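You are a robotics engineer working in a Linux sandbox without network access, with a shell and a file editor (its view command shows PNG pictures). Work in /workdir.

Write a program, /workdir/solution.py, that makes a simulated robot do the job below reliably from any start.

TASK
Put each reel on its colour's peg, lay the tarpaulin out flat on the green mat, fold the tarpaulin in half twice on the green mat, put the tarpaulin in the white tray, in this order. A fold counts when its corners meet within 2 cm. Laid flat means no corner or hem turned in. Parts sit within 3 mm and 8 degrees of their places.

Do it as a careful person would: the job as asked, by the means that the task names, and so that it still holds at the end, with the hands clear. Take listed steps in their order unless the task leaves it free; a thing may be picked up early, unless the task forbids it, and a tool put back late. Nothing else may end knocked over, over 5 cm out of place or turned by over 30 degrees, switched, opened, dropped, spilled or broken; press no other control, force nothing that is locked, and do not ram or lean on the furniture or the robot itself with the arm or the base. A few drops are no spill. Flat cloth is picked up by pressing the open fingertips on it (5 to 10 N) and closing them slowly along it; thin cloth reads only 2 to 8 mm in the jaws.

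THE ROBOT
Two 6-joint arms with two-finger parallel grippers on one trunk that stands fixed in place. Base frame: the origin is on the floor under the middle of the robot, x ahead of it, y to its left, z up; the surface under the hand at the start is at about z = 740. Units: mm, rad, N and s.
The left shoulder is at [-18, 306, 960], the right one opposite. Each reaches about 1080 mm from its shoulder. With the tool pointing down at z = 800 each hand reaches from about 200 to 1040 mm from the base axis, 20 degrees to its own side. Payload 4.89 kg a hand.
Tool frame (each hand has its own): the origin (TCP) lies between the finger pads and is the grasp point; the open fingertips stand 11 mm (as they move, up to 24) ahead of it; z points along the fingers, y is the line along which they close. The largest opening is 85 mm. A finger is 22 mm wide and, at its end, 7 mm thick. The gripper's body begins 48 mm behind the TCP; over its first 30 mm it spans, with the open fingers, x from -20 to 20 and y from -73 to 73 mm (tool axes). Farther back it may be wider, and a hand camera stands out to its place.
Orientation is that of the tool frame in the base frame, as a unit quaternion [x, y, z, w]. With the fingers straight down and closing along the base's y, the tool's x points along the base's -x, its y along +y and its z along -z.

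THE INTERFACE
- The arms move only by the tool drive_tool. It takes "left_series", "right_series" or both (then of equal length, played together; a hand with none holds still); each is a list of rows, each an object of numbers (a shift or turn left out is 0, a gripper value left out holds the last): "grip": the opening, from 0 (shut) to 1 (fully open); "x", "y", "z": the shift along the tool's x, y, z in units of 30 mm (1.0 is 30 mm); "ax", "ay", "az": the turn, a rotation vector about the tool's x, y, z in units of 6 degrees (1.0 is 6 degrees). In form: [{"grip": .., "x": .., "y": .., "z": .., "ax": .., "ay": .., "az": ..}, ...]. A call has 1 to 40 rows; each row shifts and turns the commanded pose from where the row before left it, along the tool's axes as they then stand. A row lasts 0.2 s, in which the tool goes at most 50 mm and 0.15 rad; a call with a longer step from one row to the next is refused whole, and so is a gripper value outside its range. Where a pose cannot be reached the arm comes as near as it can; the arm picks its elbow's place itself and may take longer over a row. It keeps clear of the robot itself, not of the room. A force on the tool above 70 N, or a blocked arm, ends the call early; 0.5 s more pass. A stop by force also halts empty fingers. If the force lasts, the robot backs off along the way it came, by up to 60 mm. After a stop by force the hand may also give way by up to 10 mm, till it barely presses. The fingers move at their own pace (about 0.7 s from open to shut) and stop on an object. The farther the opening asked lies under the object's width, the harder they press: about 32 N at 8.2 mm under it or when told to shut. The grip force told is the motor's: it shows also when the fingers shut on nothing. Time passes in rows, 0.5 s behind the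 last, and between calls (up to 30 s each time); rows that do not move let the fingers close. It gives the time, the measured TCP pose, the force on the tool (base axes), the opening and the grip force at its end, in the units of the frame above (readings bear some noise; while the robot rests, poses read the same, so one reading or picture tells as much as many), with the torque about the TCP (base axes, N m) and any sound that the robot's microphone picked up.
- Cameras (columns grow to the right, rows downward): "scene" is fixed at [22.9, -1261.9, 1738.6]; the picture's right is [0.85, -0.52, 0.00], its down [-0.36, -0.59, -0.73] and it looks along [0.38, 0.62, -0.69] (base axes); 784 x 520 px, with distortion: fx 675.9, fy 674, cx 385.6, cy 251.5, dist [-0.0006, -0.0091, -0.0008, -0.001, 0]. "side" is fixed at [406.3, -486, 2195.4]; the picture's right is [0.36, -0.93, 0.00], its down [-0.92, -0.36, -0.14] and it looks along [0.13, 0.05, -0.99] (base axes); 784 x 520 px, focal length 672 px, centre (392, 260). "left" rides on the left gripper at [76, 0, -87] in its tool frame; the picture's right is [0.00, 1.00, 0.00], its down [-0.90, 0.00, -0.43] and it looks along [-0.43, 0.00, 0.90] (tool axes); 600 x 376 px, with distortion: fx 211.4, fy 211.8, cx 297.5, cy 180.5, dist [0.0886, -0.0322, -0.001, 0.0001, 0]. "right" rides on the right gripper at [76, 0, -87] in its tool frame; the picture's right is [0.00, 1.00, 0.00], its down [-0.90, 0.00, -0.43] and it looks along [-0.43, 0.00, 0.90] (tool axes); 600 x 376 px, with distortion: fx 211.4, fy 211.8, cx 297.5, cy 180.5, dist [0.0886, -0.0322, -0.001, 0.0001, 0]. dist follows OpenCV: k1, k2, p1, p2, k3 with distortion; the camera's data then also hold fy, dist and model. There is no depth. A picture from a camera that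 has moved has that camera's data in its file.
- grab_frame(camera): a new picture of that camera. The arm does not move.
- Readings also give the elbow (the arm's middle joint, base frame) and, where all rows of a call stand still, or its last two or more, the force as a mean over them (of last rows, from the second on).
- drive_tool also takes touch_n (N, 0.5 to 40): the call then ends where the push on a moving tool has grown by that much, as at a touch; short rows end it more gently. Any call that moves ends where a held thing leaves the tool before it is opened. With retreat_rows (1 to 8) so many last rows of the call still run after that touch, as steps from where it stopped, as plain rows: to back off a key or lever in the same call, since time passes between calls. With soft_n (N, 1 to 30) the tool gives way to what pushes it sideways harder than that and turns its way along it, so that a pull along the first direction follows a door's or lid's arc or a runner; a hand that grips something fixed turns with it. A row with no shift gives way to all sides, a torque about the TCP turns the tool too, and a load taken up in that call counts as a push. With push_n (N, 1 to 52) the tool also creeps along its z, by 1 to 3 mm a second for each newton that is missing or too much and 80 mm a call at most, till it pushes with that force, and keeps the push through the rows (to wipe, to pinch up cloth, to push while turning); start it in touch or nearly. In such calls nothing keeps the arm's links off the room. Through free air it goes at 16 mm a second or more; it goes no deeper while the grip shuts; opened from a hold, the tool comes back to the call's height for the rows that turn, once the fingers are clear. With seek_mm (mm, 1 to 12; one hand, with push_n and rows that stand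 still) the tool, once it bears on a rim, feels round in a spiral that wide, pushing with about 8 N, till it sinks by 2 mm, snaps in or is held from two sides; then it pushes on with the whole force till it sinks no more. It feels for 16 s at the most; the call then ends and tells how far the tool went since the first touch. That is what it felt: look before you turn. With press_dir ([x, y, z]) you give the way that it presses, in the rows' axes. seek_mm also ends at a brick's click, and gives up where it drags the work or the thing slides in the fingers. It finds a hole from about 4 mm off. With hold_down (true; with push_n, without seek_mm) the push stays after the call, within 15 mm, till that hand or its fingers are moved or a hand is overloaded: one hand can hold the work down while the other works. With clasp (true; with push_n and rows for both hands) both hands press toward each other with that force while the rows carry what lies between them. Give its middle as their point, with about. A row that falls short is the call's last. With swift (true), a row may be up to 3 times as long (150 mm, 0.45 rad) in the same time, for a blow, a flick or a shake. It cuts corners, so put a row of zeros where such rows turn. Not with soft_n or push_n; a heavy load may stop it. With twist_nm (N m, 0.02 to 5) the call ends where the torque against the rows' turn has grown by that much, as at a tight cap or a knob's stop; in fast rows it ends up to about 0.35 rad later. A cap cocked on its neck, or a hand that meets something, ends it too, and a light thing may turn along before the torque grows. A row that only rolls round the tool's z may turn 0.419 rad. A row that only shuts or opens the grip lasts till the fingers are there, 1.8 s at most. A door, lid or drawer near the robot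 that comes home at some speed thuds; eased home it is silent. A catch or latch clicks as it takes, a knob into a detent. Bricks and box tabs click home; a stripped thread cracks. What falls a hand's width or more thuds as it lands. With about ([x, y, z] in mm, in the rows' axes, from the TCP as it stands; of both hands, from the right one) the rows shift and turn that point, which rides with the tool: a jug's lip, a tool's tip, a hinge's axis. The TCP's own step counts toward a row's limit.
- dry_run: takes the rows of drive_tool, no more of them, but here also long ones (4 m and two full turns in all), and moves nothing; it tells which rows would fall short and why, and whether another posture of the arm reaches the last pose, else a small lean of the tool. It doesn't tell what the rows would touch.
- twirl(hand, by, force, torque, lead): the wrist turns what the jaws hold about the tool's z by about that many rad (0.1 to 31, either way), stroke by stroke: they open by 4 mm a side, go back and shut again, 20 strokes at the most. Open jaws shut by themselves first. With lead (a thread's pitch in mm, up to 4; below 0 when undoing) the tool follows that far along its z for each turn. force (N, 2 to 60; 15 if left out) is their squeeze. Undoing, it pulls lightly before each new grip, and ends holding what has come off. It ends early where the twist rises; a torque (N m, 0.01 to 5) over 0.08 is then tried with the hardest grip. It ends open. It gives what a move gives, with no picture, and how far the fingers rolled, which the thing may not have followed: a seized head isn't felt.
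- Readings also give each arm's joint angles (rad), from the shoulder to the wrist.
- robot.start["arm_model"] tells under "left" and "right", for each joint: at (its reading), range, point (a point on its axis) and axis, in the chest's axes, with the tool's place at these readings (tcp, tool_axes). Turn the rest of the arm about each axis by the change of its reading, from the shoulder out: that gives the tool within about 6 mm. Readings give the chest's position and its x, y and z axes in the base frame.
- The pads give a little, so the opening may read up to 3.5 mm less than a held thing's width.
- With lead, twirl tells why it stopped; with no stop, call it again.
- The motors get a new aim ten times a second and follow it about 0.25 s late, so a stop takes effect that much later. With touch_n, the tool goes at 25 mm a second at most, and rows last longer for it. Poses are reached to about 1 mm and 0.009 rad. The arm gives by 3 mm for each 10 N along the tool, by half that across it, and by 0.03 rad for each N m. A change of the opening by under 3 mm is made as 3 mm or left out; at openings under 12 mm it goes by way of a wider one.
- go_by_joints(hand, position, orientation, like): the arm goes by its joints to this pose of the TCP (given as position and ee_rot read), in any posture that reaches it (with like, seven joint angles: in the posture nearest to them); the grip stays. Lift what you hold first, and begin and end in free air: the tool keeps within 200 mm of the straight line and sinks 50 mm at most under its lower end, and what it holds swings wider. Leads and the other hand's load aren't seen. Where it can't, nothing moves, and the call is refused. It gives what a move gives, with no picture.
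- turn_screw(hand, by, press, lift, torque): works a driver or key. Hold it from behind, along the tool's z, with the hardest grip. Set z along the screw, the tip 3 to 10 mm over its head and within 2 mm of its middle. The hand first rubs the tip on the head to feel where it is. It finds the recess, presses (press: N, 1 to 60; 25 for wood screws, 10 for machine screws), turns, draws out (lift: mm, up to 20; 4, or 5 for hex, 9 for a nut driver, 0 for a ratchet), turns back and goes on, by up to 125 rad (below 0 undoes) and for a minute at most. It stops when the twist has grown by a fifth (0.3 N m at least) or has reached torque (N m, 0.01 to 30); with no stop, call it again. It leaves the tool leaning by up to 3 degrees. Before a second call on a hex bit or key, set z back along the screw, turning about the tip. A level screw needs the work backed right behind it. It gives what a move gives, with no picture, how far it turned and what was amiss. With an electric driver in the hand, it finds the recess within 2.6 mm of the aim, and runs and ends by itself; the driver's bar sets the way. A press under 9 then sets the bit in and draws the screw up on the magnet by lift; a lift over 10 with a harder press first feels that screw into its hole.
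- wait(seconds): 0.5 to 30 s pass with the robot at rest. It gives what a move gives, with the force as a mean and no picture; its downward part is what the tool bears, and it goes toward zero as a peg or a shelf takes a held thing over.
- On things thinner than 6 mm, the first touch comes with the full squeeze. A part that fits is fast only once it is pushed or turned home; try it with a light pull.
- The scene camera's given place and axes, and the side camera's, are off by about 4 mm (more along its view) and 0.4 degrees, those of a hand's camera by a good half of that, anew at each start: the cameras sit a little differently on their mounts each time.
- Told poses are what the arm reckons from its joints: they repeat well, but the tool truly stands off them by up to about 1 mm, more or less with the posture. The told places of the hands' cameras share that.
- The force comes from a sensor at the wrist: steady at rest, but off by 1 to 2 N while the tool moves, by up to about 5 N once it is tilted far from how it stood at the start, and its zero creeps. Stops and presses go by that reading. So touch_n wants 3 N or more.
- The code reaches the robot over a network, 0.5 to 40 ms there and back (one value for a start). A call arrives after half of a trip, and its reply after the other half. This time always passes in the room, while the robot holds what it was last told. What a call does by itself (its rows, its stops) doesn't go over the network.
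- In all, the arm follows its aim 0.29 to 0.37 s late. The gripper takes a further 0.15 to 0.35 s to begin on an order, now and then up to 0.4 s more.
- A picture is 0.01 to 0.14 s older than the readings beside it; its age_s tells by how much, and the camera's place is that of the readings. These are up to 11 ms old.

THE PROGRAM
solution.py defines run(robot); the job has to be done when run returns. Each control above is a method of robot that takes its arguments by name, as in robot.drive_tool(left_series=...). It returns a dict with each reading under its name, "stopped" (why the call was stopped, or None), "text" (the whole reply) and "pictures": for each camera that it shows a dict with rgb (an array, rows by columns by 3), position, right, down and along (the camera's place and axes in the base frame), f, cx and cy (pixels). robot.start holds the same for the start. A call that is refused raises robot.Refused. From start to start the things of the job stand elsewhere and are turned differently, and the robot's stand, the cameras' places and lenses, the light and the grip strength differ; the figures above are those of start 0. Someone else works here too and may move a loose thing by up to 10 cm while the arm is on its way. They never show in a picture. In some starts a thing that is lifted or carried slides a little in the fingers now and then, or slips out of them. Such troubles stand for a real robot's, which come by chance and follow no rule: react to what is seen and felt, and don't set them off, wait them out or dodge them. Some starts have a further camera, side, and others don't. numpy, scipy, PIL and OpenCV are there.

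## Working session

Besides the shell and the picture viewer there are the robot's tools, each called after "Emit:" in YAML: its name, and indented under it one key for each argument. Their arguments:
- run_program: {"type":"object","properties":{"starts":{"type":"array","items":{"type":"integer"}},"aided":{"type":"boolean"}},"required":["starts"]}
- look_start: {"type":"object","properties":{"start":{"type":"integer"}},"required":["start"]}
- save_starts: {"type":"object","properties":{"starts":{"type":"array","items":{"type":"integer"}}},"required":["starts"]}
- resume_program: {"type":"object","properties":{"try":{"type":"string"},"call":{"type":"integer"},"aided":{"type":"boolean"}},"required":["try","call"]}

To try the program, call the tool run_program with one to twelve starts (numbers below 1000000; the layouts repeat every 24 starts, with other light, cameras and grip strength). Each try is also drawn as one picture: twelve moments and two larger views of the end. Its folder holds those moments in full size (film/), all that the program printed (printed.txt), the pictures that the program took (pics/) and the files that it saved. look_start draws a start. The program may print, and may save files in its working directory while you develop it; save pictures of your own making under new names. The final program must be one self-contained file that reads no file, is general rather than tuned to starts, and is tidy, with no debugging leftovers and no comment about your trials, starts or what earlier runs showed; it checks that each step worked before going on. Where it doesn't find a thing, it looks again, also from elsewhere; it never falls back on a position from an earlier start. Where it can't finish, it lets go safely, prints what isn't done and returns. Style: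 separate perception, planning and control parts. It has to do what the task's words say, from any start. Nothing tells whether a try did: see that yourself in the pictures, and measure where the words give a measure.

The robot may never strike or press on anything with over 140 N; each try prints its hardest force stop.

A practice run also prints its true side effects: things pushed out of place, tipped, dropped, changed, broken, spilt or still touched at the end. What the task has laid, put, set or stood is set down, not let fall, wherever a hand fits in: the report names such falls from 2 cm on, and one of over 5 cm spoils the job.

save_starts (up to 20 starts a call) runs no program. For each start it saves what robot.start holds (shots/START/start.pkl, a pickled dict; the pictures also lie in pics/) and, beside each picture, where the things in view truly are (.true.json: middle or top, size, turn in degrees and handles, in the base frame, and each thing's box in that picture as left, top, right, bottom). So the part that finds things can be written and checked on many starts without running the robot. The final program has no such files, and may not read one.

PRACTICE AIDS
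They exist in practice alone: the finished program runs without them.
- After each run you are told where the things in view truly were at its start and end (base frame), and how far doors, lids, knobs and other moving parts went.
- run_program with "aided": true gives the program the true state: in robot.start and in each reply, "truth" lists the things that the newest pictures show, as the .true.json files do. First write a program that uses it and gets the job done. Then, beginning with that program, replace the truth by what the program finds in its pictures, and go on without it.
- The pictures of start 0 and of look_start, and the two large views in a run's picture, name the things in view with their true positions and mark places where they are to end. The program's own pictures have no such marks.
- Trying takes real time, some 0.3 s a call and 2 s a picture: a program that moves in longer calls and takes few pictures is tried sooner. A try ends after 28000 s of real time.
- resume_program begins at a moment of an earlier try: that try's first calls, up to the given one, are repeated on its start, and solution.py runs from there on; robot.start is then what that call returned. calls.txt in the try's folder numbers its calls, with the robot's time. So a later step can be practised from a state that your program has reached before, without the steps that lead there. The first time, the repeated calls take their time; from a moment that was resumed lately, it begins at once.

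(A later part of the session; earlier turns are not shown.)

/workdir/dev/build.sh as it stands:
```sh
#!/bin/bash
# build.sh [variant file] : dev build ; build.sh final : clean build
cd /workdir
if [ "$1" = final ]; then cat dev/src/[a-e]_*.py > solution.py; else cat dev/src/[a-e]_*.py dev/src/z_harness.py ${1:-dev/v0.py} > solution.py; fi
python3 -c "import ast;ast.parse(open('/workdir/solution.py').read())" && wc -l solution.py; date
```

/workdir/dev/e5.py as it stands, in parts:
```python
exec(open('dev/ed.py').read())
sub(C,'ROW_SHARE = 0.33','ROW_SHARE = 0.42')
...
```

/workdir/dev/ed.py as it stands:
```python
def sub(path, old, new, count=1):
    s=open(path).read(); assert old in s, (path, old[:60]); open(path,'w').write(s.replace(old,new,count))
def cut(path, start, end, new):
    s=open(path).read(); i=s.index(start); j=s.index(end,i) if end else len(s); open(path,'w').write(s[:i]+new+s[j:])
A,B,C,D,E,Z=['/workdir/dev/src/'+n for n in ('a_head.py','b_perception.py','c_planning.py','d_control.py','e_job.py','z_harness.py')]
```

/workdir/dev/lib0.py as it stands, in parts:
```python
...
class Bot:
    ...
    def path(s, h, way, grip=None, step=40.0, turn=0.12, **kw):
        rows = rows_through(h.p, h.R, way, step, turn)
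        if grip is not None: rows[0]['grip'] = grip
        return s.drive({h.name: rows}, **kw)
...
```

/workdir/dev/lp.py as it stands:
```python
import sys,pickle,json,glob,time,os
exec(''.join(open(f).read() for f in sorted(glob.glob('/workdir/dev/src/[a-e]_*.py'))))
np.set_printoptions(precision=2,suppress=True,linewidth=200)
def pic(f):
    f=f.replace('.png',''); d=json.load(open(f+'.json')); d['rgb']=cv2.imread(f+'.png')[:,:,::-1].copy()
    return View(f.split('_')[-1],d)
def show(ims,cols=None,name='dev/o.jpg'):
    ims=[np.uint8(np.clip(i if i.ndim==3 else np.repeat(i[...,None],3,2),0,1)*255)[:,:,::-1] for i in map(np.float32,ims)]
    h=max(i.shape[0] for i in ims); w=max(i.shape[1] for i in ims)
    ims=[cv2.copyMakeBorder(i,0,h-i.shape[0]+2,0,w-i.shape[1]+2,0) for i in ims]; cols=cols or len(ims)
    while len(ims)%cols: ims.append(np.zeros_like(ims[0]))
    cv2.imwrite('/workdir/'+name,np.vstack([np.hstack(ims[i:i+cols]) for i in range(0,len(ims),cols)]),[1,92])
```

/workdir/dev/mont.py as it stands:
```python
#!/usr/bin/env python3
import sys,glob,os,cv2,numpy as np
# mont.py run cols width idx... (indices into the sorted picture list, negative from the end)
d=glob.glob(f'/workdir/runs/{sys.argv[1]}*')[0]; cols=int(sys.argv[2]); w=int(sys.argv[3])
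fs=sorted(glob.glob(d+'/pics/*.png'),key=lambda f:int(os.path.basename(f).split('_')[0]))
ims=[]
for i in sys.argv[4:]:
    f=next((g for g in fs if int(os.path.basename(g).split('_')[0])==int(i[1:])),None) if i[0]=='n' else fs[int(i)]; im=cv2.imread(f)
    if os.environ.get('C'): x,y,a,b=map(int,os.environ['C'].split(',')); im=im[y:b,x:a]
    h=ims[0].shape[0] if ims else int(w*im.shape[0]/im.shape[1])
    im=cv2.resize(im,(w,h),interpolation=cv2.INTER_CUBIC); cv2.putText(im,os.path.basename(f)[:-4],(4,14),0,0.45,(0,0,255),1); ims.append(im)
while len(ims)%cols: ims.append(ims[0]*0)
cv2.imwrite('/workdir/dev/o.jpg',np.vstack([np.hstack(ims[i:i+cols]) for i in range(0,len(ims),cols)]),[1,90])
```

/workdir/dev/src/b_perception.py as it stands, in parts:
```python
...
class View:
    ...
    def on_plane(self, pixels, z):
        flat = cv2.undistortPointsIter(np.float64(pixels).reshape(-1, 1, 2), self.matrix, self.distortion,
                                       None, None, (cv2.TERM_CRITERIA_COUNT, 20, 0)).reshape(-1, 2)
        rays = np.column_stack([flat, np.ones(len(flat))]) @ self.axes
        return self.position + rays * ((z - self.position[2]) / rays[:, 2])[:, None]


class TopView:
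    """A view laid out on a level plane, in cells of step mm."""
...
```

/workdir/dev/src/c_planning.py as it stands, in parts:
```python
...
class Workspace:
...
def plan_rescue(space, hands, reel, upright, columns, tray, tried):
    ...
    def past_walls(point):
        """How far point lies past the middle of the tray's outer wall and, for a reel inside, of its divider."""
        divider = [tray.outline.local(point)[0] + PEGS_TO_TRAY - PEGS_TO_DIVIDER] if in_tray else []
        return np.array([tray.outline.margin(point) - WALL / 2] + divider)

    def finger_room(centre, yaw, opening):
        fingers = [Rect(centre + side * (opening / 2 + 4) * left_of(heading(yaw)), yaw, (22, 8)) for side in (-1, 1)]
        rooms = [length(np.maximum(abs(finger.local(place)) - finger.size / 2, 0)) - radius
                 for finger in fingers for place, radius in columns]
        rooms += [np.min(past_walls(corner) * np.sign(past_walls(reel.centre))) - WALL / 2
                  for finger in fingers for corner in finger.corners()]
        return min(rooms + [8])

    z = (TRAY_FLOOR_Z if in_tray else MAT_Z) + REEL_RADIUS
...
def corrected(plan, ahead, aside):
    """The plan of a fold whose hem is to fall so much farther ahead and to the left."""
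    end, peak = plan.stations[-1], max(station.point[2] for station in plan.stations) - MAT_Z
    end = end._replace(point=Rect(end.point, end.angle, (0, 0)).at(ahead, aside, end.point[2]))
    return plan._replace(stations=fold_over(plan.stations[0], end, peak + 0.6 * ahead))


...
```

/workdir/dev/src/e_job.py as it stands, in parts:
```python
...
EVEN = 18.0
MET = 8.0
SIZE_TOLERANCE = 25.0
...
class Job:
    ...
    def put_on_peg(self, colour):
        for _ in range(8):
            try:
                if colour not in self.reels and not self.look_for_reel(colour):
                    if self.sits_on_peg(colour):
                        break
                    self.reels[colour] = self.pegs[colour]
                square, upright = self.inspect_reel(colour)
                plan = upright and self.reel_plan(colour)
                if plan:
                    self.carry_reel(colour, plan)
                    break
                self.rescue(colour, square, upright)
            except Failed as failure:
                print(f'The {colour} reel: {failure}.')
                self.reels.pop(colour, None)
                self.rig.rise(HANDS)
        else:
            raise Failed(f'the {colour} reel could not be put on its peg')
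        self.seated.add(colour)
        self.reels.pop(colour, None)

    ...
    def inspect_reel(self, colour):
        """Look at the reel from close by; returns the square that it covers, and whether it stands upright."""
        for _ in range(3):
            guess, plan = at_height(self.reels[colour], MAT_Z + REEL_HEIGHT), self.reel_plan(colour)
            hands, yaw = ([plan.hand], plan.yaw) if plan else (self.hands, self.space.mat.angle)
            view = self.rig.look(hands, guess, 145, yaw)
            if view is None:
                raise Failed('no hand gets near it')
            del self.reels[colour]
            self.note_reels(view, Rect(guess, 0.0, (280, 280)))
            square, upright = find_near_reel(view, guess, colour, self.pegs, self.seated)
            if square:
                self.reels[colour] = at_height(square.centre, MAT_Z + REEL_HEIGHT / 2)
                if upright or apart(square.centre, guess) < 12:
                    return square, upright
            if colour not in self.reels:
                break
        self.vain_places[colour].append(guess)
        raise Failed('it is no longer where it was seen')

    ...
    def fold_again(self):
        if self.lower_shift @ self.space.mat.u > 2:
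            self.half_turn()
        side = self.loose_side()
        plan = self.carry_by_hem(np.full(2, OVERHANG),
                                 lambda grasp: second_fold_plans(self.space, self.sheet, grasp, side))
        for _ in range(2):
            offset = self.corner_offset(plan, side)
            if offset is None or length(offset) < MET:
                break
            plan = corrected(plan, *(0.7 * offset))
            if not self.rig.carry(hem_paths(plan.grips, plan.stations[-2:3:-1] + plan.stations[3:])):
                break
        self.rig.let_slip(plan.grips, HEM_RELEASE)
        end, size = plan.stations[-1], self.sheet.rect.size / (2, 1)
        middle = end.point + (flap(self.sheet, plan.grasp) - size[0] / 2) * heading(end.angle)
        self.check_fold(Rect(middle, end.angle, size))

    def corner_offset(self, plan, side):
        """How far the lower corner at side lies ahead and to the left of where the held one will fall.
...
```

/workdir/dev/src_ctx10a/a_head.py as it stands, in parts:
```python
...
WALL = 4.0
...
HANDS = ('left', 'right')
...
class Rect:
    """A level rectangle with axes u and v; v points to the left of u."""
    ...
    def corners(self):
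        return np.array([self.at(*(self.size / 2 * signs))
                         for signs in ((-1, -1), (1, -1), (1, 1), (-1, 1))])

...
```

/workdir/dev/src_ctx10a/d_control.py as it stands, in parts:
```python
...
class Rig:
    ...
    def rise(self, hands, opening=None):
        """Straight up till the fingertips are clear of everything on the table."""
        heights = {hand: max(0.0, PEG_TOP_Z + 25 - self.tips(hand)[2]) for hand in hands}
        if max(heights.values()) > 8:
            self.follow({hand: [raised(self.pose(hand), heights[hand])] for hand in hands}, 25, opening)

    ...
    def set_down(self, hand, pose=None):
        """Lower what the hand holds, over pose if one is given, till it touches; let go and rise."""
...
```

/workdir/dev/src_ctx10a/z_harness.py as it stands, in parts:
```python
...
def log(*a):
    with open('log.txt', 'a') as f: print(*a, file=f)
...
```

```bash
cd /workdir; for d in runs/045_*; do echo "== $d"; grep -E "^(DROP|GAVEUP|SITS|CRASH|RESCUE|PRINT|ONPEG)" $d/log.txt | sed -E 's/array//g; s/ +/ /g; s/\[29\. 29\.\]//; s/^RESCUE [a-z]+ .* (True|False)$/R\1/; s/^PRINT The [a-z]+ reel: (.{22}).*/P:\1/; s/^SITS [a-z]+ /S/; s/^ONPEG.*/OK/; s/ call.*//' | tr '\n' ' ' | sed 's/DROP/\n /g; s/(P:[^P]*)\1+/\1*/g' | cut -c1-170; echo; done
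```

```text
== runs/045_start0

== runs/045_start1

== runs/045_start10

== runs/045_start13

== runs/045_start19

== runs/045_start2

== runs/045_start21

== runs/045_start4

== runs/045_start5

== runs/045_start8
sed: -e expression #1, char 34: Invalid back reference
sed: -e expression #1, char 34: Invalid back reference
sed: -e expression #1, char 34: Invalid back reference
sed: -e expression #1, char 34: Invalid back reference
sed: -e expression #1, char 34: Invalid back reference
sed: -e expression #1, char 34: Invalid back reference
sed: -e expression #1, char 34: Invalid back reference
sed: -e expression #1, char 34: Invalid back reference
sed: -e expression #1, char 34: Invalid back reference
sed: -e expression #1, char 34: Invalid back reference
```

```bash
cd /workdir && cat > dev/dr.sh <<'EOF'
for d in /workdir/runs/$1_*; do echo -n "== ${d##*_}"; grep -E "^(DROP|GAVEUP|SITS|CRASH|RESCUE|PRINT|ONPEG)" $d/log.txt | sed -E 's/array//g; s/ +/ /g; s/[][(),]//g; s/\[29\. 29\.\]//; s/^RESCUE [a-z]+ .* (T|F)(rue|alse)$/R\1/; s/^PRINT The [a-z]+ reel: (.{18}).*/P:\1/; s/^SITS [a-z]+ (.).*/S\1/; s/^ONPEG.*/OK/; s/ call / #/' | tr '\n' ' ' | sed 's/DROP/\n /g' | cut -c1-110; echo; done
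EOF
bash dev/dr.sh 045
```

```text
== start0
  black 0.62 -0.1 30.4 760.0 #31 P:it is no longer wh RF 
  black -0.67  35.2 159.  767.0 #68 RT P:the fingers cannot RT P:the fingers cannot RT P:the fingers cannot RT
  green 0.12 -0.1 75.8 758.0 #111 RT 
  green 1.03  -2.2 -21.1 760.0 #134 RF OK P:the fingers missed 
  yellow 0.41 -2.2 51.1 758.0 #182 RT 
  yellow -0.63  84.  182.6 755.0 #206 OK 
  red 0.95 -0.8 1.7 758.0 #233 ST OK 

== start1
  black -0.62  69.4 145.1 760.0 #31 RF 
  black -0.25  -1.7 119.5 758.0 #65 RT P:stopped in row 15  RF OK 
  green 1.16 -0.2 0.4 758.0 #124 ST OK 
  yellow 1.12  0.8 -0.7 758.0 #148 ST OK P:stopped in row 6 l 
  red 1.29  0.7 -0.8 758.0 #183 ST OK 

== start10
  black 1.31  0.8 -1.  758.0 #31 P:it is no longer wh ST OK 
  green -0.77  69.8 153.9 755.0 #65 
  green -0.65  71.9 216.9 757.0 #78 RF OK 
  yellow 0.46  0.8 65.  773.0 #126 RT RF 
  yellow 0.83  1.7 26.  758.0 #163 RT OK 
  red 0.49 -1.3 54.  755.0 #200 
  red -0.48 -17.4 -2.  760.0 #212 RF OK 

== start13
  black 0.06 13.1 70.4 760.0 #31 RF P:the fingers missed RF 
  black -0.48  1.1 146.6 758.0 #64 RT OK 
  green 0.69 -4.2 30.6 760.0 #102 RF 
  green 0.92 -5.4 16.6 760.0 #126 SF RF OK 
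  yellow 0.74 -2.2 19.6 758.0 #176 SF RT 
  yellow -0.7  17.7 167.3 755.0 #209 OK P:it slipped out of  P:the fingers missed 
  red 0.15 12.8 84.4 755.0 #254 
  red -0.56  58.3 120.8 755.0 #266 OK 

== start19
  black 0.54 -1.5 47.6 758.0 #30 RT 
  black -0.42  24.4 134.7 763.0 #53 RT OK 
  green -0.06  8.6 81.6 760.0 #90 RF P:a hand did not get RF 
  green -0.55  27.5 143.7 755.0 #140 RT OK 
  yellow 1.04 -0.2 -0.4 758.0 #178 ST OK 
  red 1.08 -1.2 -1.4 758.0 #203 ST OK 

== start2
  black -0.27 67.  93.4 760.0 #30 RF 
  black 1.24 0.1 1.3 758.0 #54 ST OK 
  green 0.9  1.9 21.3 760.0 #79 SF RF 
  green 1.2 -1.  0.3 758.0 #116 ST OK P:stopped in row 4 l P:stopped in row 4 l OK 
  red 0.14 -3.5 72.4 755.0 #174 
  red -0.48 -447.3 -59.3 59.0 #187 SF P:it is no longer wh SF P:it is no longer wh SF P:it is no longer wh SF 

== start21
  black -0.72  2.6 167.  773.0 #30 RT 
  black -0.31  16.6 120.  758.0 #53 RT OK 
  green 1.08  0.7 -0.  758.0 #90 ST OK 
  yellow -0.44 99.8 95.  755.0 #115 RT 
  yellow 0.94 -1.2 18.  759.0 #139 SF RF OK 
  red -0.49  40.8 138.1 755.0 #189 
  red 0.08  2.8 83.1 755.0 #201 OK 

== start4
  black 0.41  1.9 75.8 760.0 #30 RF 
  black -0.45  20.6 137.8 758.0 #54 RT P:stopped in row 5 l RF OK 
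  green 0.43  0.9 67.7 760.0 #123 RF 
  green -0.65  32.5 159.9 755.0 #148 OK 
  yellow 1.23  0.1 -0.3 758.0 #175 ST OK P:it slipped out of  
  red 0.7  -3.4 105.8 755.0 #209 
  red -0.57 -10.7 160.8 755.0 #221 OK 

== start5
  black -0.59  61.  131.6 758.0 #31 RT P:stopped in row 5 l OK 
  green -0.59  54.1 214.7 755.0 #78 
  green -0.02 18.8 56.7 763.0 #91 RT OK 
  yellow -0.76  28.  170.7 755.0 #129 
  yellow 0.98 -1.4 0.8 758.0 #141 ST OK 
  red -0.72  43.  162.7 755.0 #165 
  red -0.6  45.9 159.7 755.0 #178 OK 

== start8
  black -0.31  11.9 128.1 758.0 #30 RT 
  black 0.07 -1.1 79.1 760.0 #53 RF OK 
  green -0.78  35.  177.9 755.0 #91 
  green -0.54  28.  182.9 757.0 #104 RF P:stopped in row 18  RT RF OK 
  yellow 0.77 -2.9 29.8 760.0 #187 RF 
  yellow 0.85  0.1 25.8 758.0 #211 RT OK 
  red 1.36 -0.9 -0.3 758.0 #250 ST OK 
```

```bash
cd /workdir && grep -n -A12 "DROP black -0.67" runs/045_start0/log.txt | cut -c1-160; ls runs/045_start0/pics/*.png | sed -n 20,34p | xargs -n1 basename | tr '\n' ' '
```

```text
80:DROP black -0.67 (array([ 35.2, 159. ]), 767.0) call 68
81-  #69 t120.2 r184 12 rows {} ('r', [534.4, -524.0, 1125.2], [0.5, 0.2, 0.2], 84.7) 
82-  #70 grab right
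83-  #71 t123.0 r188 9 rows {} ('r', [453.8, -614.5, 826.1], [0.4, -0.3, 0.1], 84.7) 
84-  #72 grab right
85-RESCUE black [[ 403.4 -559.5] 0.0 [29. 29.]] True
86-PRINT The black reel: the fingers cannot get round it.
87-  #73 t125.7 r192 9 rows {} ('r', [535.2, -522.6, 1124.4], [-0.3, -0.1, -0.1], 84.7) 
88-  #74 grab right
89-  #75 t128.4 r197 9 rows {} ('r', [454.9, -616.0, 825.8], [-0.2, -0.2, 0.3], 84.7) 
90-  #76 grab right
91-RESCUE black [[ 403.2 -559.4] 0.0 [29. 29.]] True
92-PRINT The black reel: the fingers cannot get round it.
052_right.png 054_right.png 056_right.png 059_right.png 075_right.png 086_scene.png 088_right.png 090_right.png 093_right.png 095_right.png 097_right.png 100_right.png 102_right.png 104_right.png 107_right.png 
```

```bash
cd /workdir && C=150,0,450,200 python3 dev/mont.py 045_start0 2 600 n88 n90
```

```text
(no output)
```

View /workdir/dev/o.jpg

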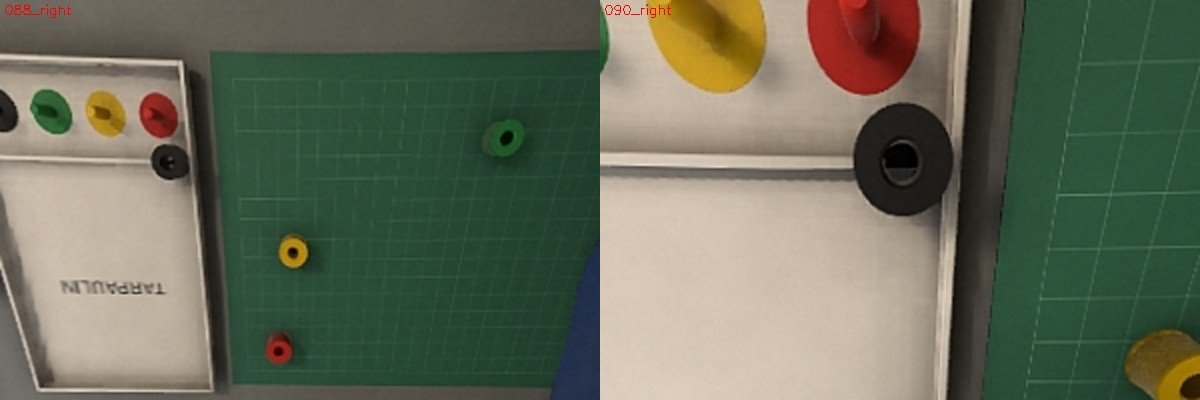

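```bash
cd /workdir && grep -B12 -A16 "did not get to its place" runs/045_start19/log.txt | cut -c1-170
```

```text
RESCUE green [[ 449.3 -136.8] 36.0 [29. 29.]] False
TAKE right [ 444.  -129.5  775.5] 126.0 true [[449.0, -137.0, 760.0]]
  #95 t183.0 r292 12 rows {} ('l', [323.2, 107.5, 1037.4], [-0.6, -0.1, -0.3], 85.2) 
  #96 t187.2 r297 18 rows {} ('r', [442.7, -129.3, 823.2], [0.0, -0.6, 0.6], 35.1) 
  #97 t189.8 r300 4 rows {'touch_n': 8} ('r', [444.6, -129.3, 775.8], [-0.2, -0.7, 0.7], 35.1) 
  #98 t191.3 r302 1 rows {} ('r', [444.7, -129.3, 776.2], [-0.7, -0.6, 2.0], 27.9) 
  #99 t192.6 r305 3 rows {} ('r', [444.0, -129.9, 821.6], [-0.5, -0.7, -0.1], 27.9) 
  #100 t195.1 r309 9 rows {} ('l', [467.1, 370.7, 1040.5], [-0.1, 0.0, -0.3], 85.2) 
  #101 t199.3 r317 18 rows {} ('r', [517.2, 177.6, 822.7], [-1.1, -0.7, 1.0], 27.9) 
  #102 t200.2 r319 1 rows {} ('l', [467.0, 370.2, 1040.1], [-0.4, 0.2, 0.1], 85.2) 
  #103 t201.7 r322 9 rows {} ('r', [513.6, 182.0, 823.5], [-0.3, -0.4, 0.2], 27.9) 
  #104 t202.6 r324 6 rows {} ('r', [513.7, 181.8, 823.3], [-0.2, -0.4, -0.1], 27.9) 
PRINT The green reel: a hand did not get to its place.
  #105 t205.6 r327 12 rows {} ('r', [256.1, -61.6, 1038.5], [-0.4, 0.4, 0.5], 84.9) 
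  #106 t208.7 r331 12 rows {} ('l', [546.0, 6.7, 1122.7], [-0.2, 0.2, 0.0], 85.2) 
  #107 grab left
  #108 t212.1 r339 12 rows {} ('l', [609.5, 194.4, 825.8], [0.0, -0.3, -0.3], 85.2) 
  #109 grab left
RESCUE green [[588.4 121.6] 51.0 [29. 29.]] False
TAKE left [588.4 121.6 772.5] 51.0 true [[589.0, 121.0, 757.0]]
  #110 t214.4 r343 3 rows {} ('l', [588.3, 121.3, 819.1], [0.1, 0.0, 0.2], 44.4) 
  #111 t216.9 r346 4 rows {'touch_n': 8} ('l', [588.9, 121.5, 772.3], [-0.3, -0.2, -0.1], 44.4) 
  #112 t219.1 r351 1 rows {} ('l', [588.7, 121.4, 772.3], [-0.3, -0.1, -0.2], 26.1) 
  #113 t220.3 r355 3 rows {} ('l', [588.5, 122.6, 819.0], [-0.1, 0.3, -0.3], 26.1) 
  #114 t223.4 r364 12 rows {} ('l', [518.7, 177.5, 818.9], [0.5, 0.1, -0.5], 26.1) 
  #115 t224.5 r367 2 rows {} ('l', [518.1, 176.5, 792.5], [-0.6, 0.2, 0.1], 26.1) 
  #116 t226.3 r372 5 rows {'touch_n': 3} ('l', [518.6, 176.3, 772.3], [0.4, 0.3, 0.3], 26.1) STOP stopped in row 5 (left hand): the force on the tool changed by as much a
  #117 t227.6 r374 1 rows {} ('l', [518.6, 176.3, 772.3], [-0.1, 0.3, 0.1], 43.5) 
  #118 t228.8 r376 3 rows {} ('l', [518.2, 176.4, 825.7], [-0.5, 0.1, -0.8], 43.5) 
```

```bash
cd /workdir && python3 - <<'EOF'
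exec(open('dev/ed.py').read())
sub(E, '''                self.reels.pop(colour, None)
                self.rig.rise(HANDS)
''', '''                self.reels.pop(colour, None)
                for hand in filter(self.rig.holds_reel, HANDS):
                    self.rig.set_down(hand)
                self.rig.rise(HANDS)
''')
sub(C, '''        rooms += [np.min(past_walls(corner) * np.sign(past_walls(reel.centre))) - WALL / 2
                  for finger in fingers for corner in finger.corners()]
        return min(rooms + [8])
''', '''        for finger in fingers:
            on_wall = abs(past_walls(reel.centre)) < 8
            sides = np.sign(np.where(on_wall, past_walls(finger.centre), past_walls(reel.centre)))
            rooms += [np.min(past_walls(corner) * sides) - WALL / 2 for corner in finger.corners()]
        return min(rooms + [8])
''')
EOF
sed -n '/^TENT/,$p' runs/043_start964/log.txt | sed 's/np.float64//g; s/array//g' | cut -c1-190
```

```text
TENT 0 seen [[-6.9, -7.1], [-8.3, -1.0]] true None span 250.1 open [2.4, 2.4]
  #95 t171.8 r478 11 rows {} ('l', [816.0, 329.8, 943.2], [-2.7, -0.3, -0.3], 2.4) ('r', [562.1, 330.6, 943.0], [3.1, -0.5, -0.1], 2.4) 
  #96 t176.3 r506 18 rows {} ('l', [817.1, 100.8, 771.9], [-1.7, 0.1, -0.7], 2.4) ('r', [564.4, 103.8, 769.7], [0.0, 1.0, -0.3], 2.4) 
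  #97 t177.5 r513 1 rows {} ('l', [817.2, 100.9, 772.2], [-0.2, 0.0, -0.9], 26.5) ('r', [564.2, 103.4, 770.5], [-1.2, 1.5, 2.0], 26.5) 
  #98 t179.3 r520 6 rows {} ('l', [817.3, 67.7, 833.7], [-0.8, 0.1, -1.4], 26.5) ('r', [553.6, 68.9, 829.2], [-1.3, 0.9, -1.0], 26.5) 
  #99 t181.8 r523 9 rows {} ('r', [351.3, -131.8, 1039.7], [0.0, 0.6, -0.1], 84.8) 
  #100 t184.2 r526 9 rows {} ('l', [689.7, 181.4, 1054.3], [-0.1, -0.3, -0.4], 85.3) 
  #101 grab left
SHEET 1 [[697.4 188. ] -91.9 [182.2 276.9]] exp [[690.1 181.7] -89.9 [180. 273.]] [[563, 281], [554, 100], [831, 94], [841, 276]]
SHIFT [12.  -0.3  0. ] [-0.  1.  0.]
SLIDE {'left': (([697.4, 188. ]), ([708.5, 250.7]))} [[708.5 250.7] 88.1 [182.2 276.9]]
  #102 t187.3 r533 12 rows {} ('l', [696.5, 188.4, 828.8], [0.2, -0.4, 0.0], 42.0) 
  #103 t188.6 r538 3 rows {} ('l', [696.9, 187.4, 771.2], [0.3, -0.5, 0.3], 42.0) 
  #104 t190.0 r545 4 rows {'push_n': 5.0} ('l', [696.8, 187.7, 765.9], [-1.0, -0.2, 5.5], 42.0) 
PRESS 42.0 5.0 {'l': (([-1. , -0.2,  5.5]), ([ 12.,  70., -20.]), (1.5), -1)}
  #105 t198.3 r601 38 rows {'push_n': 5.0} ('l', [708.9, 251.1, 765.8], [-0.7, -1.2, 6.2], 42.0) 
  #106 t199.6 r608 3 rows {} ('l', [708.3, 250.8, 824.4], [0.0, -0.4, -0.3], 42.0) 
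  #107 t202.6 r612 12 rows {} ('l', [706.7, 251.0, 1064.9], [0.3, 0.0, -0.3], 85.3) 
  #108 grab left
SHEET 1 [[710.6 250.3] 84.0 [181.7 275.9]] exp [[708.5 250.7] 88.1 [182.2 276.9]] [[836, 148], [860, 330], [586, 351], [560, 173]]
  #109 t204.6 r617 6 rows {} ('l', [562.0, 194.1, 955.9], [0.5, 0.0, 0.3], 85.3) 
  #110 grab left
SLIDE {'left': (([643. , 257.4]), ([545.8, 200.1]))} [[613.6 203.5] 2.9 [275.9 181.7]]
  #111 t206.5 r621 6 rows {} ('l', [643.0, 256.5, 828.2], [0.3, -0.3, 0.0], 42.8) 
  #112 t207.7 r624 3 rows {} ('l', [642.8, 257.5, 771.7], [0.3, -0.1, 0.1], 42.4) 
  #113 t209.1 r631 4 rows {'push_n': 5.0} ('l', [642.9, 257.7, 765.8], [-0.5, -0.2, 4.9], 42.8) 
PRESS 42.0 5.0 {'l': (([-0.5, -0.2,  4.9]), ([-6., 41., 10.]), (1.5), 4)}
  #114 t211.3 r645 8 rows {'push_n': 5.0} ('l', [547.1, 200.2, 765.7], [1.1, 0.8, 4.3], 42.8) 
  #115 t212.6 r650 3 rows {} ('l', [546.0, 199.9, 824.1], [0.3, -0.4, -0.1], 42.4) 
  #116 t215.0 r654 9 rows {} ('l', [613.0, 203.8, 1066.4], [0.1, 0.2, -0.3], 85.3) 
  #117 grab left
SHEET 1 [[617.6 203.2] 2.7 [272.6 178. ]] exp [[613.6 203.5] 2.9 [275.9 181.7]] [[482, 107], [756, 121], [751, 304], [482, 280]]
  dry every row is in reach
  dry every row is in reach
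  #118 t218.8 r662 15 rows {} ('l', [475.6, 260.2, 841.6], [-1.1, -0.6, 1.7], 85.3) ('r', [476.6, 126.1, 840.4], [-0.1, -0.1, -1.4], 85.3) 
  #119 t221.4 r666 10 rows {} ('l', [519.1, 260.0, 741.0], [-1.6, -0.3, 1.1], 85.3) ('r', [520.6, 125.7, 741.2], [-0.7, 0.4, -1.3], 85.3) 
  #120 t223.2 r679 6 rows {} ('l', [520.5, 260.6, 776.9], [-1.2, -0.8, 1.4], 85.3) ('r', [521.8, 126.0, 776.6], [-0.2, -0.1, -1.9], 85.3) 
  #121 t226.3 r706 12 rows {} ('l', [480.4, 259.9, 764.8], [-0.1, -0.4, 6.0], 2.4) ('r', [481.6, 124.1, 765.9], [1.2, 0.4, 3.1], 2.8) 
HOLD True {'left': ([66.6, -0. ,  1. ]), 'right': ([-66.6,   0.1,  -1. ])} open [2.4, 2.8]
  #122 t228.9 r734 10 rows {} ('l', [560.7, 263.0, 877.2], [0.1, 0.2, -0.7], 2.4) ('r', [565.6, 128.4, 876.1], [-0.3, 0.2, -0.1], 2.4) 
  #123 t232.1 r766 13 rows {} ('l', [722.3, 272.5, 777.6], [0.1, -0.2, -0.1], 2.4) ('r', [736.0, 136.9, 779.4], [-0.8, -0.2, 1.1], 2.4) 
  #124 grab right
  #125 grab left
OFFS -1 [-7.3 -2.1] other [13.6  5. ] flap 22.7 lean -0.2
  #126 t233.6 r780 1 rows {} ('l', [721.8, 272.0, 777.0], [0.5, 0.0, -0.4], 19.6) ('r', [736.1, 136.7, 779.0], [-0.7, 0.1, 1.0], 19.6) 
  #127 t235.4 r793 6 rows {} ('l', [735.9, 273.7, 846.1], [0.5, 0.0, -0.5], 19.6) ('r', [750.3, 131.7, 847.0], [-0.4, 0.2, 1.1], 19.6) 
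  #128 t239.1 r798 15 rows {} ('r', [379.8, -163.3, 1040.6], [0.3, 0.0, 0.2], 85.3) 
  #129 t242.1 r802 12 rows {} ('l', [704.3, 200.5, 918.8], [0.0, 0.4, 0.0], 85.3) 
  #130 grab left
SHEET 2 [[688.4 203.9] 3.4 [134.4 187.9]] exp [[678.3 200.6] 5.8 [137.9 177.9]] [[624, 103], [762, 117], [749, 300], [619, 295]]
  #131 t244.6 r807 9 rows {} ('l', [654.1, -41.5, 995.6], [0.3, -0.1, -0.2], 85.3) 
  #132 grab left
SLIDE {'left': (([688.4, 203.9]), ([688.4, 203.9]))} [[688.4 203.9] 183.4 [134.4 187.9]]
  #133 t247.9 r813 12 rows {} ('l', [688.1, 203.5, 828.2], [0.0, 0.0, 0.3], 42.4) 
  #134 t249.1 r817 3 rows {} ('l', [688.7, 204.4, 770.8], [0.0, 0.0, 0.2], 42.4) 
  #135 t250.5 r826 4 rows {'push_n': 5.0} ('l', [689.2, 204.4, 767.1], [-1.3, 0.3, 5.6], 42.4) 
PRESS 42.0 5.0 {'l': (([-1.3,  0.3,  5.6]), ([-42.,  27., -20.]), (2.8), -4)}
  #136 t257.9 r881 34 rows {'push_n': 5.0} ('l', [688.4, 203.7, 767.2], [-0.6, -0.3, 4.5], 42.4) 
  #137 t259.2 r886 3 rows {} ('l', [687.1, 203.9, 823.9], [0.2, 0.1, -0.3], 42.4) 
  #138 t262.2 r890 12 rows {} ('l', [717.6, 205.0, 907.2], [-0.3, -0.1, 0.0], 84.8) 
  #139 grab left
SHEET 2 [[691.8 204.4] -179.8 [138.8 187. ]] exp [[688.4 203.9] 183.4 [134.4 187.9]] [[763, 301], [623, 294], [622, 111], [759, 111]]
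SLIDE {'left': (([691.8, 204.4]), ([541.9, 196.2]))} [[541.9 196.2] -1.2 [138.8 187. ]]
  #140 t264.1 r895 3 rows {} ('l', [691.1, 204.0, 828.3], [0.3, 0.0, 0.2], 42.0) 
  #141 t265.4 r898 3 rows {} ('l', [692.5, 204.5, 771.1], [-0.4, -0.1, 0.2], 42.0) 
  #142 t266.8 r906 4 rows {'push_n': 5.0} ('l', [692.3, 204.3, 767.0], [-1.2, 0.4, 6.5], 42.0) 
PRESS 42.0 5.0 {'l': (([-1.2,  0.4,  6.5]), ([ 30.,  80., -10.]), (2.6), 6)}
  #143 t269.8 r927 12 rows {'push_n': 5.0} ('l', [542.3, 196.7, 767.1], [1.4, -0.7, 4.7], 42.0) 
  #144 t271.0 r933 3 rows {} ('l', [542.7, 196.0, 824.4], [0.1, -0.3, -0.3], 42.0) 
  #145 t272.9 r936 3 rows {} ('l', [570.9, 196.6, 904.3], [0.4, -0.2, -0.3], 85.3) 
  #146 grab left
SHEET 2 [[545.5 196. ] -0.2 [131.4 182.1]] exp [[541.9 196.2] -1.2 [138.8 187. ]] [[482, 109], [608, 101], [615, 292], [477, 283]]
  dry every row is in reach
  dry every row is in reach
  #147 t276.6 r943 15 rows {} ('l', [475.7, 262.4, 841.6], [-1.4, -0.5, 1.5], 85.3) ('r', [476.9, 129.5, 841.0], [-0.3, 0.1, -1.0], 85.3) 
  #148 t279.3 r952 10 rows {} ('l', [519.2, 262.8, 740.4], [-1.7, -0.4, 1.7], 85.3) ('r', [520.2, 130.6, 740.2], [-0.1, 0.1, -1.3], 85.3) 
  #149 t281.1 r965 6 rows {} ('l', [520.7, 262.2, 776.4], [-1.4, 0.0, 1.5], 85.3) ('r', [522.3, 130.0, 777.3], [-0.3, 0.0, -1.7], 85.3) 
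  #150 t284.1 r990 12 rows {} ('l', [480.2, 262.6, 766.1], [-0.1, -0.1, 6.3], 4.3) ('r', [481.0, 130.3, 765.8], [0.6, 0.1, 2.2], 4.3) 
HOLD True {'left': ([66.2, -0. ,  1. ]), 'right': ([-66.2,  -0. ,  -1. ])} open [4.3, 4.3]
  #151 t291.0 r1051 31 rows {} ('l', [804.9, 23.6, 932.6], [-1.9, -0.5, 1.2], 4.1) ('r', [804.4, -109.4, 936.5], [-0.3, 0.6, -0.7], 4.3) 
  #152 t294.2 r1078 13 rows {} ('l', [702.7, 21.0, 778.6], [-1.2, -1.1, 2.2], 4.1) ('r', [703.8, -111.1, 778.6], [0.3, 1.6, 0.2], 4.3) 
  #153 t295.6 r1091 1 rows {} ('l', [702.7, 21.0, 778.6], [-1.3, -0.5, 1.7], 16.0) ('r', [704.3, -112.0, 778.7], [-1.2, 0.3, -0.7], 16.4) 
  #154 t297.4 r1102 6 rows {} ('l', [657.6, 21.0, 831.8], [-1.4, -0.5, 1.4], 16.0) ('r', [659.2, -111.6, 831.5], [-0.7, -0.3, -1.3], 16.4) 
  #155 t300.5 r1106 12 rows {} ('r', [423.8, -231.5, 1040.2], [0.0, 0.0, 0.6], 84.8) 
  #156 t304.1 r1111 15 rows {} ('l', [765.5, -45.0, 993.2], [0.2, -0.4, -0.6], 85.3) 
  #157 grab left
SHEET 2 [[754.2 -47.1] -0.5 [125.  184.4]] exp [[754.2 -44.3] 0.2 [220. 178.]] [[691, -137], [815, -142], [818, 48], [693, 42]]
PRINT Done.
  #158 t307.2 r1116 12 rows {} ('l', [402.2, 195.0, 1040.3], [0.0, -0.5, 0.1], 85.3) 
  #159 t308.1 r1117 1 rows {} ('r', [424.1, -231.2, 1040.4], [0.1, -0.9, 0.5], 84.8) 
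END 00:49:12 308.1
```

```bash
cd /workdir && cat > dev/t29.py <<'EOF'
exec(open('/workdir/dev/lp.py').read())
import re
# top views of every SHEET 2 measurement of the given runs
ims=[]
for d in sys.argv[1:]:
    d=glob.glob('/workdir/runs/'+d)[0]
    L=open(d+'/log.txt').read().split('\n')
    fs=sorted([f for f in glob.glob(d+'/pics/*.png') if not os.path.basename(f).startswith('000')],key=lambda f:int(os.path.basename(f).split('_')[0]))
    g=-1; row=[]
    for l in L:
        if ' grab ' in l: g+=1
        if l.startswith('SHEET 2'):
            x=[float(v) for v in re.findall(r'-?\d+\.?\d*',l)]
            t=TopView(pic(fs[g]),Rect(x[1:3],math.pi,(200,240)),746,0.75)
            row.append(np.clip(t.rgb*0.42,0,1))
    row=row[:3]+row[-1:] if len(row)>4 else row[:-1]+[row[0]*0]*(4-len(row))+row[-1:]
    ims+=row
show(ims,4)
EOF
python3 dev/t29.py 043_start964 043_start978 043_start960
```

```text
(no output)
```

View /workdir/dev/o.jpg

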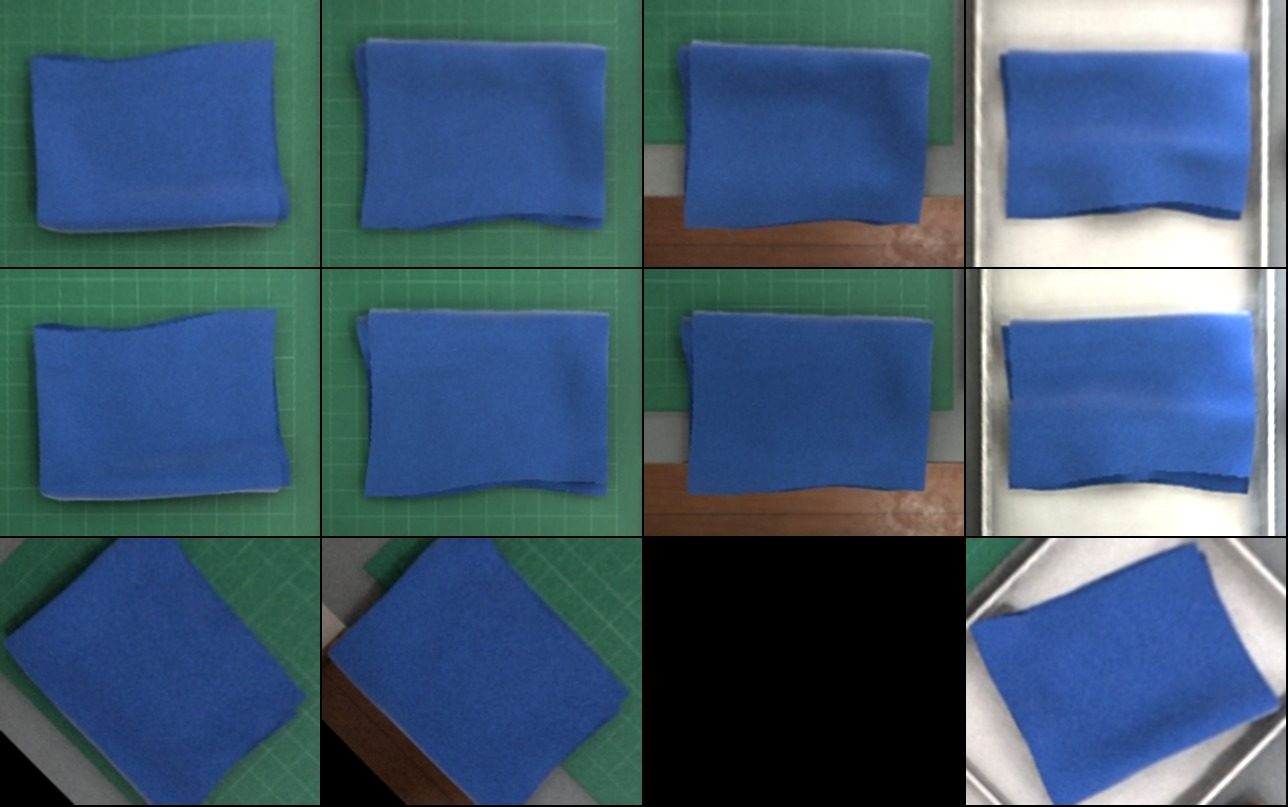

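```bash
cd /workdir && ls runs/043_start964; tail -2 runs/043_start964/printed.txt; ls runs/043_start964/film; for d in runs/03[4-9]_* runs/04[0-3]_*; do o=$(grep -E "^OFFS" $d/log.txt 2>/dev/null| sed -E 's/ other.*lean (.{4}).*/ l\1/; s/OFFS//; s/ +/ /g' | tr '\n' ' '); s=$(grep ^SHIFT $d/log.txt 2>/dev/null | sed -E 's/SHIFT \[ *([-0-9.]+) +([-0-9.]+).*/\1,\2/; s/ .*//'); t=$(grep -E "^TARP f2" $d/log.txt 2>/dev/null| awk '{printf "%s ", $NF}'); [ -n "$o" ] && echo "${d#runs/} s=$s $o | $t"; done
```

```text
calls.txt
film
film.png
log.txt
pics
printed.txt
solution.py
Done.
00_0s.png
01_20s.png
02_45s.png
03_61s.png
04_79s.png
05_99s.png
06_126s.png
07_154s.png
08_187s.png
09_221s.png
10_262s.png
11_308s.png
034_start0 s=8.4,-8.4  -1 None l-0.4  | 42.4 42.7 41.4 50.3 
034_start10 s=12.,-0.1  -1 [3.3 3.7] l-0.4  -1 [1.8 1.4] l-0.4  | 11.9 11.4 11.5 13.5 
034_start11 s=11.7,0.4  -1 [-1.3 5.8] l-0.2  | 12.9 12.9 12.8 12.1 
034_start13 s=12.9,-0.1  -1 [0.6 4.7] l-0.4  | 13.2 13.2 11.8 14.7 
034_start19 s=14.4,0.1  -1 [-2.1 -0.6] l-0.4  | 13.2 13.2 15.4 17.2 
034_start6 s=12.6,-0.5  -1 [-10.2 -0.9] l-0.4  -1 [8. 6.5] l-0.4  -1 [-10.3 0.3] l-0.4  | 11.7 10.0 12.2 14.4 
035_start0 s=-0.7,0.7  -1 None l-0.2  | 11.4 10.5 12.3 40.3 
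036_start0 s=-0.7,0.7  -1 None l-0.2  | 
037_start241 s=7.6,0.4  -1 [-5.6 -0.7] l-0.2  | 
037_start244 s=13.6,-0.1  -1 [-3.7 -2.3] l-0.2  | 
037_start247 s=9.2,-0.4  -1 [-1.5 1.9] l-0.2  | 
037_start248 s=11.3,0.2  -1 [-1.7 0.5] l-0.2  | 
037_start249 s=9.4,0.1  -1 [-1.5 2. ] l-0.2  | 
038_start245 s=11.5,-0.2  -1 [-1. -2.] l-0.2  | 12.7 13.2 12.4 13.3 
038_start252 s=8.3,-0.4  -1 [-0. 0.6] l-0.2  | 11.7 11.8 12.2 11.8 
038_start254 s=9.7,0.  -1 [-5.3 -0.5] l-0.2  | 11.5 12.8 12.2 11.4 
038_start255 s=8.1,0.  -1 [-4.1 0.5] l-0.2  | 10.2 9.9 9.7 10.0 
038_start256 s=9.8,0.2  -1 [-1.9 0.9] l-0.2  | 14.4 14.4 13.6 13.8 
038_start258 s=13.,-0.3  -1 [-1.5 -0.5] l-0.2  | 12.4 13.0 12.6 9.2 
038_start260 s=12.8,-0.3  -1 [-4.9 -1.1] l-0.2  | 14.3 14.8 14.6 9.0 
038_start261 s=11.5,-0.1  -1 [-2.5 -0.2] l-0.2  | 15.2 14.3 13.9 8.4 
038_start262 s=15.2,-0.5  -1 [-3.3 -0.1] l-0.2  | 12.6 11.8 12.1 12.5 
038_start263 s=14.2,0.1  -1 None l-0.2  | 11.4 11.6 12.3 13.5 
040_start962 s=11.3,-0.2  -1 [1.7 4.3] l-0.2  | 
040_start963 s=10.7,0.2  -1 [1.5 0.4] l-0.2  | 
040_start965 s=9.6,-0.1  -1 [-2. -2.3] l-0.2  | 
040_start966 s=11.7,-0.3  -1 [-1.7 -1.2] l-0.2  | 
040_start968 s=12.8,-0.1  -1 [-0.1 -1.4] l-0.2  | 
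040_start969 s=11.6,-0.2  -1 [1. 2.7] l-0.2  | 
040_start970 s=11.5,0.2  -1 [4. 3.] l-0.2  | 
040_start971 s=12.4,-0.  -1 [ 3.2 -0.7] l-0.2  | 
040_start973 s=15.1,-0.4  -1 [2.2 4.6] l-0.2  | 
040_start977 s=11.8,-0.3  -1 [ 0.1 -6. ] l-0.2  | 
040_start979 s=11.7,-0.4  -1 [-4.5 -1.7] l-0.2  | 
040_start983 s=13.7,0.1  -1 None l-0.2  | 
042_start0 s=-0.7,0.7  -1 [2.8 2.3] other [15.5 10.1] flap 24.4 lean 0.2  | 15.9 16.0 17.1 
043_start1008 s=-7.1,7.6  -1 [15.4 0.4] other [-8.3 1.2] flap 24.1 lean 0.3  -1 [-0.2 -2.5] other [-21.3 -2.2] flap 24.1 lean 0.3  | 
043_start960 s=-7.8,8.  -1 [8.2 4.3] other [-23.6 3.2] flap 24.9 lean 0.3  -1 [-4.8 -2.3] other [-21.9 -1.5] flap 24.9 lean 0.3  | 
043_start961 s=7.5,-0.  -1 [-2.2 -0.6] l-0.2  | 
043_start964 s=12.,-0.3  -1 [-7.3 -2.1] l-0.2  | 
043_start972 s=7.8,-0.3  -1 [7.5 7. ] l-0.2  -1 [-1.8 0.9] l-0.2  | 
043_start974 s=9.8,-0.1  -1 [-2.2 -1.3] l-0.2  | 
043_start975 s=7.,0.  -1 [-6.7 -2.9] l-0.2  | 
043_start976 s=9.1,0.3  -1 [-0.1 -2.1] l-0.2  | 
043_start978 s=12.,-0.3  -1 [-7.2 -2. ] l-0.2  | 
043_start984 s=-8.9,9.2  -1 [14.2 3.2] other [-14.1 7.4] flap 26.7 lean 0.3  -1 [ 2.4 -2. ] other [-19.1 5.4] flap 26.7 lean 0.3  | 
043_start997 s=12.4,-0.4  -1 [0.5 2.3] l-0.2  | 
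```

```bash
cd /workdir && python3 - <<'EOF'
exec(open('dev/ed.py').read())
sub(E, "MET = 8.0", "MET = 4.5")
sub(E, '''        for _ in range(2):
            offset = self.corner_offset(plan, side)''', '''        for _ in range(3):
            offset = self.corner_offset(plan, side)''')
sub(E, "corrected(plan, *(0.7 * offset))", "corrected(plan, *(0.6 * offset))")
EOF
dev/build.sh
```

```text
1945 solution.py
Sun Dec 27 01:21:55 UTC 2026
```

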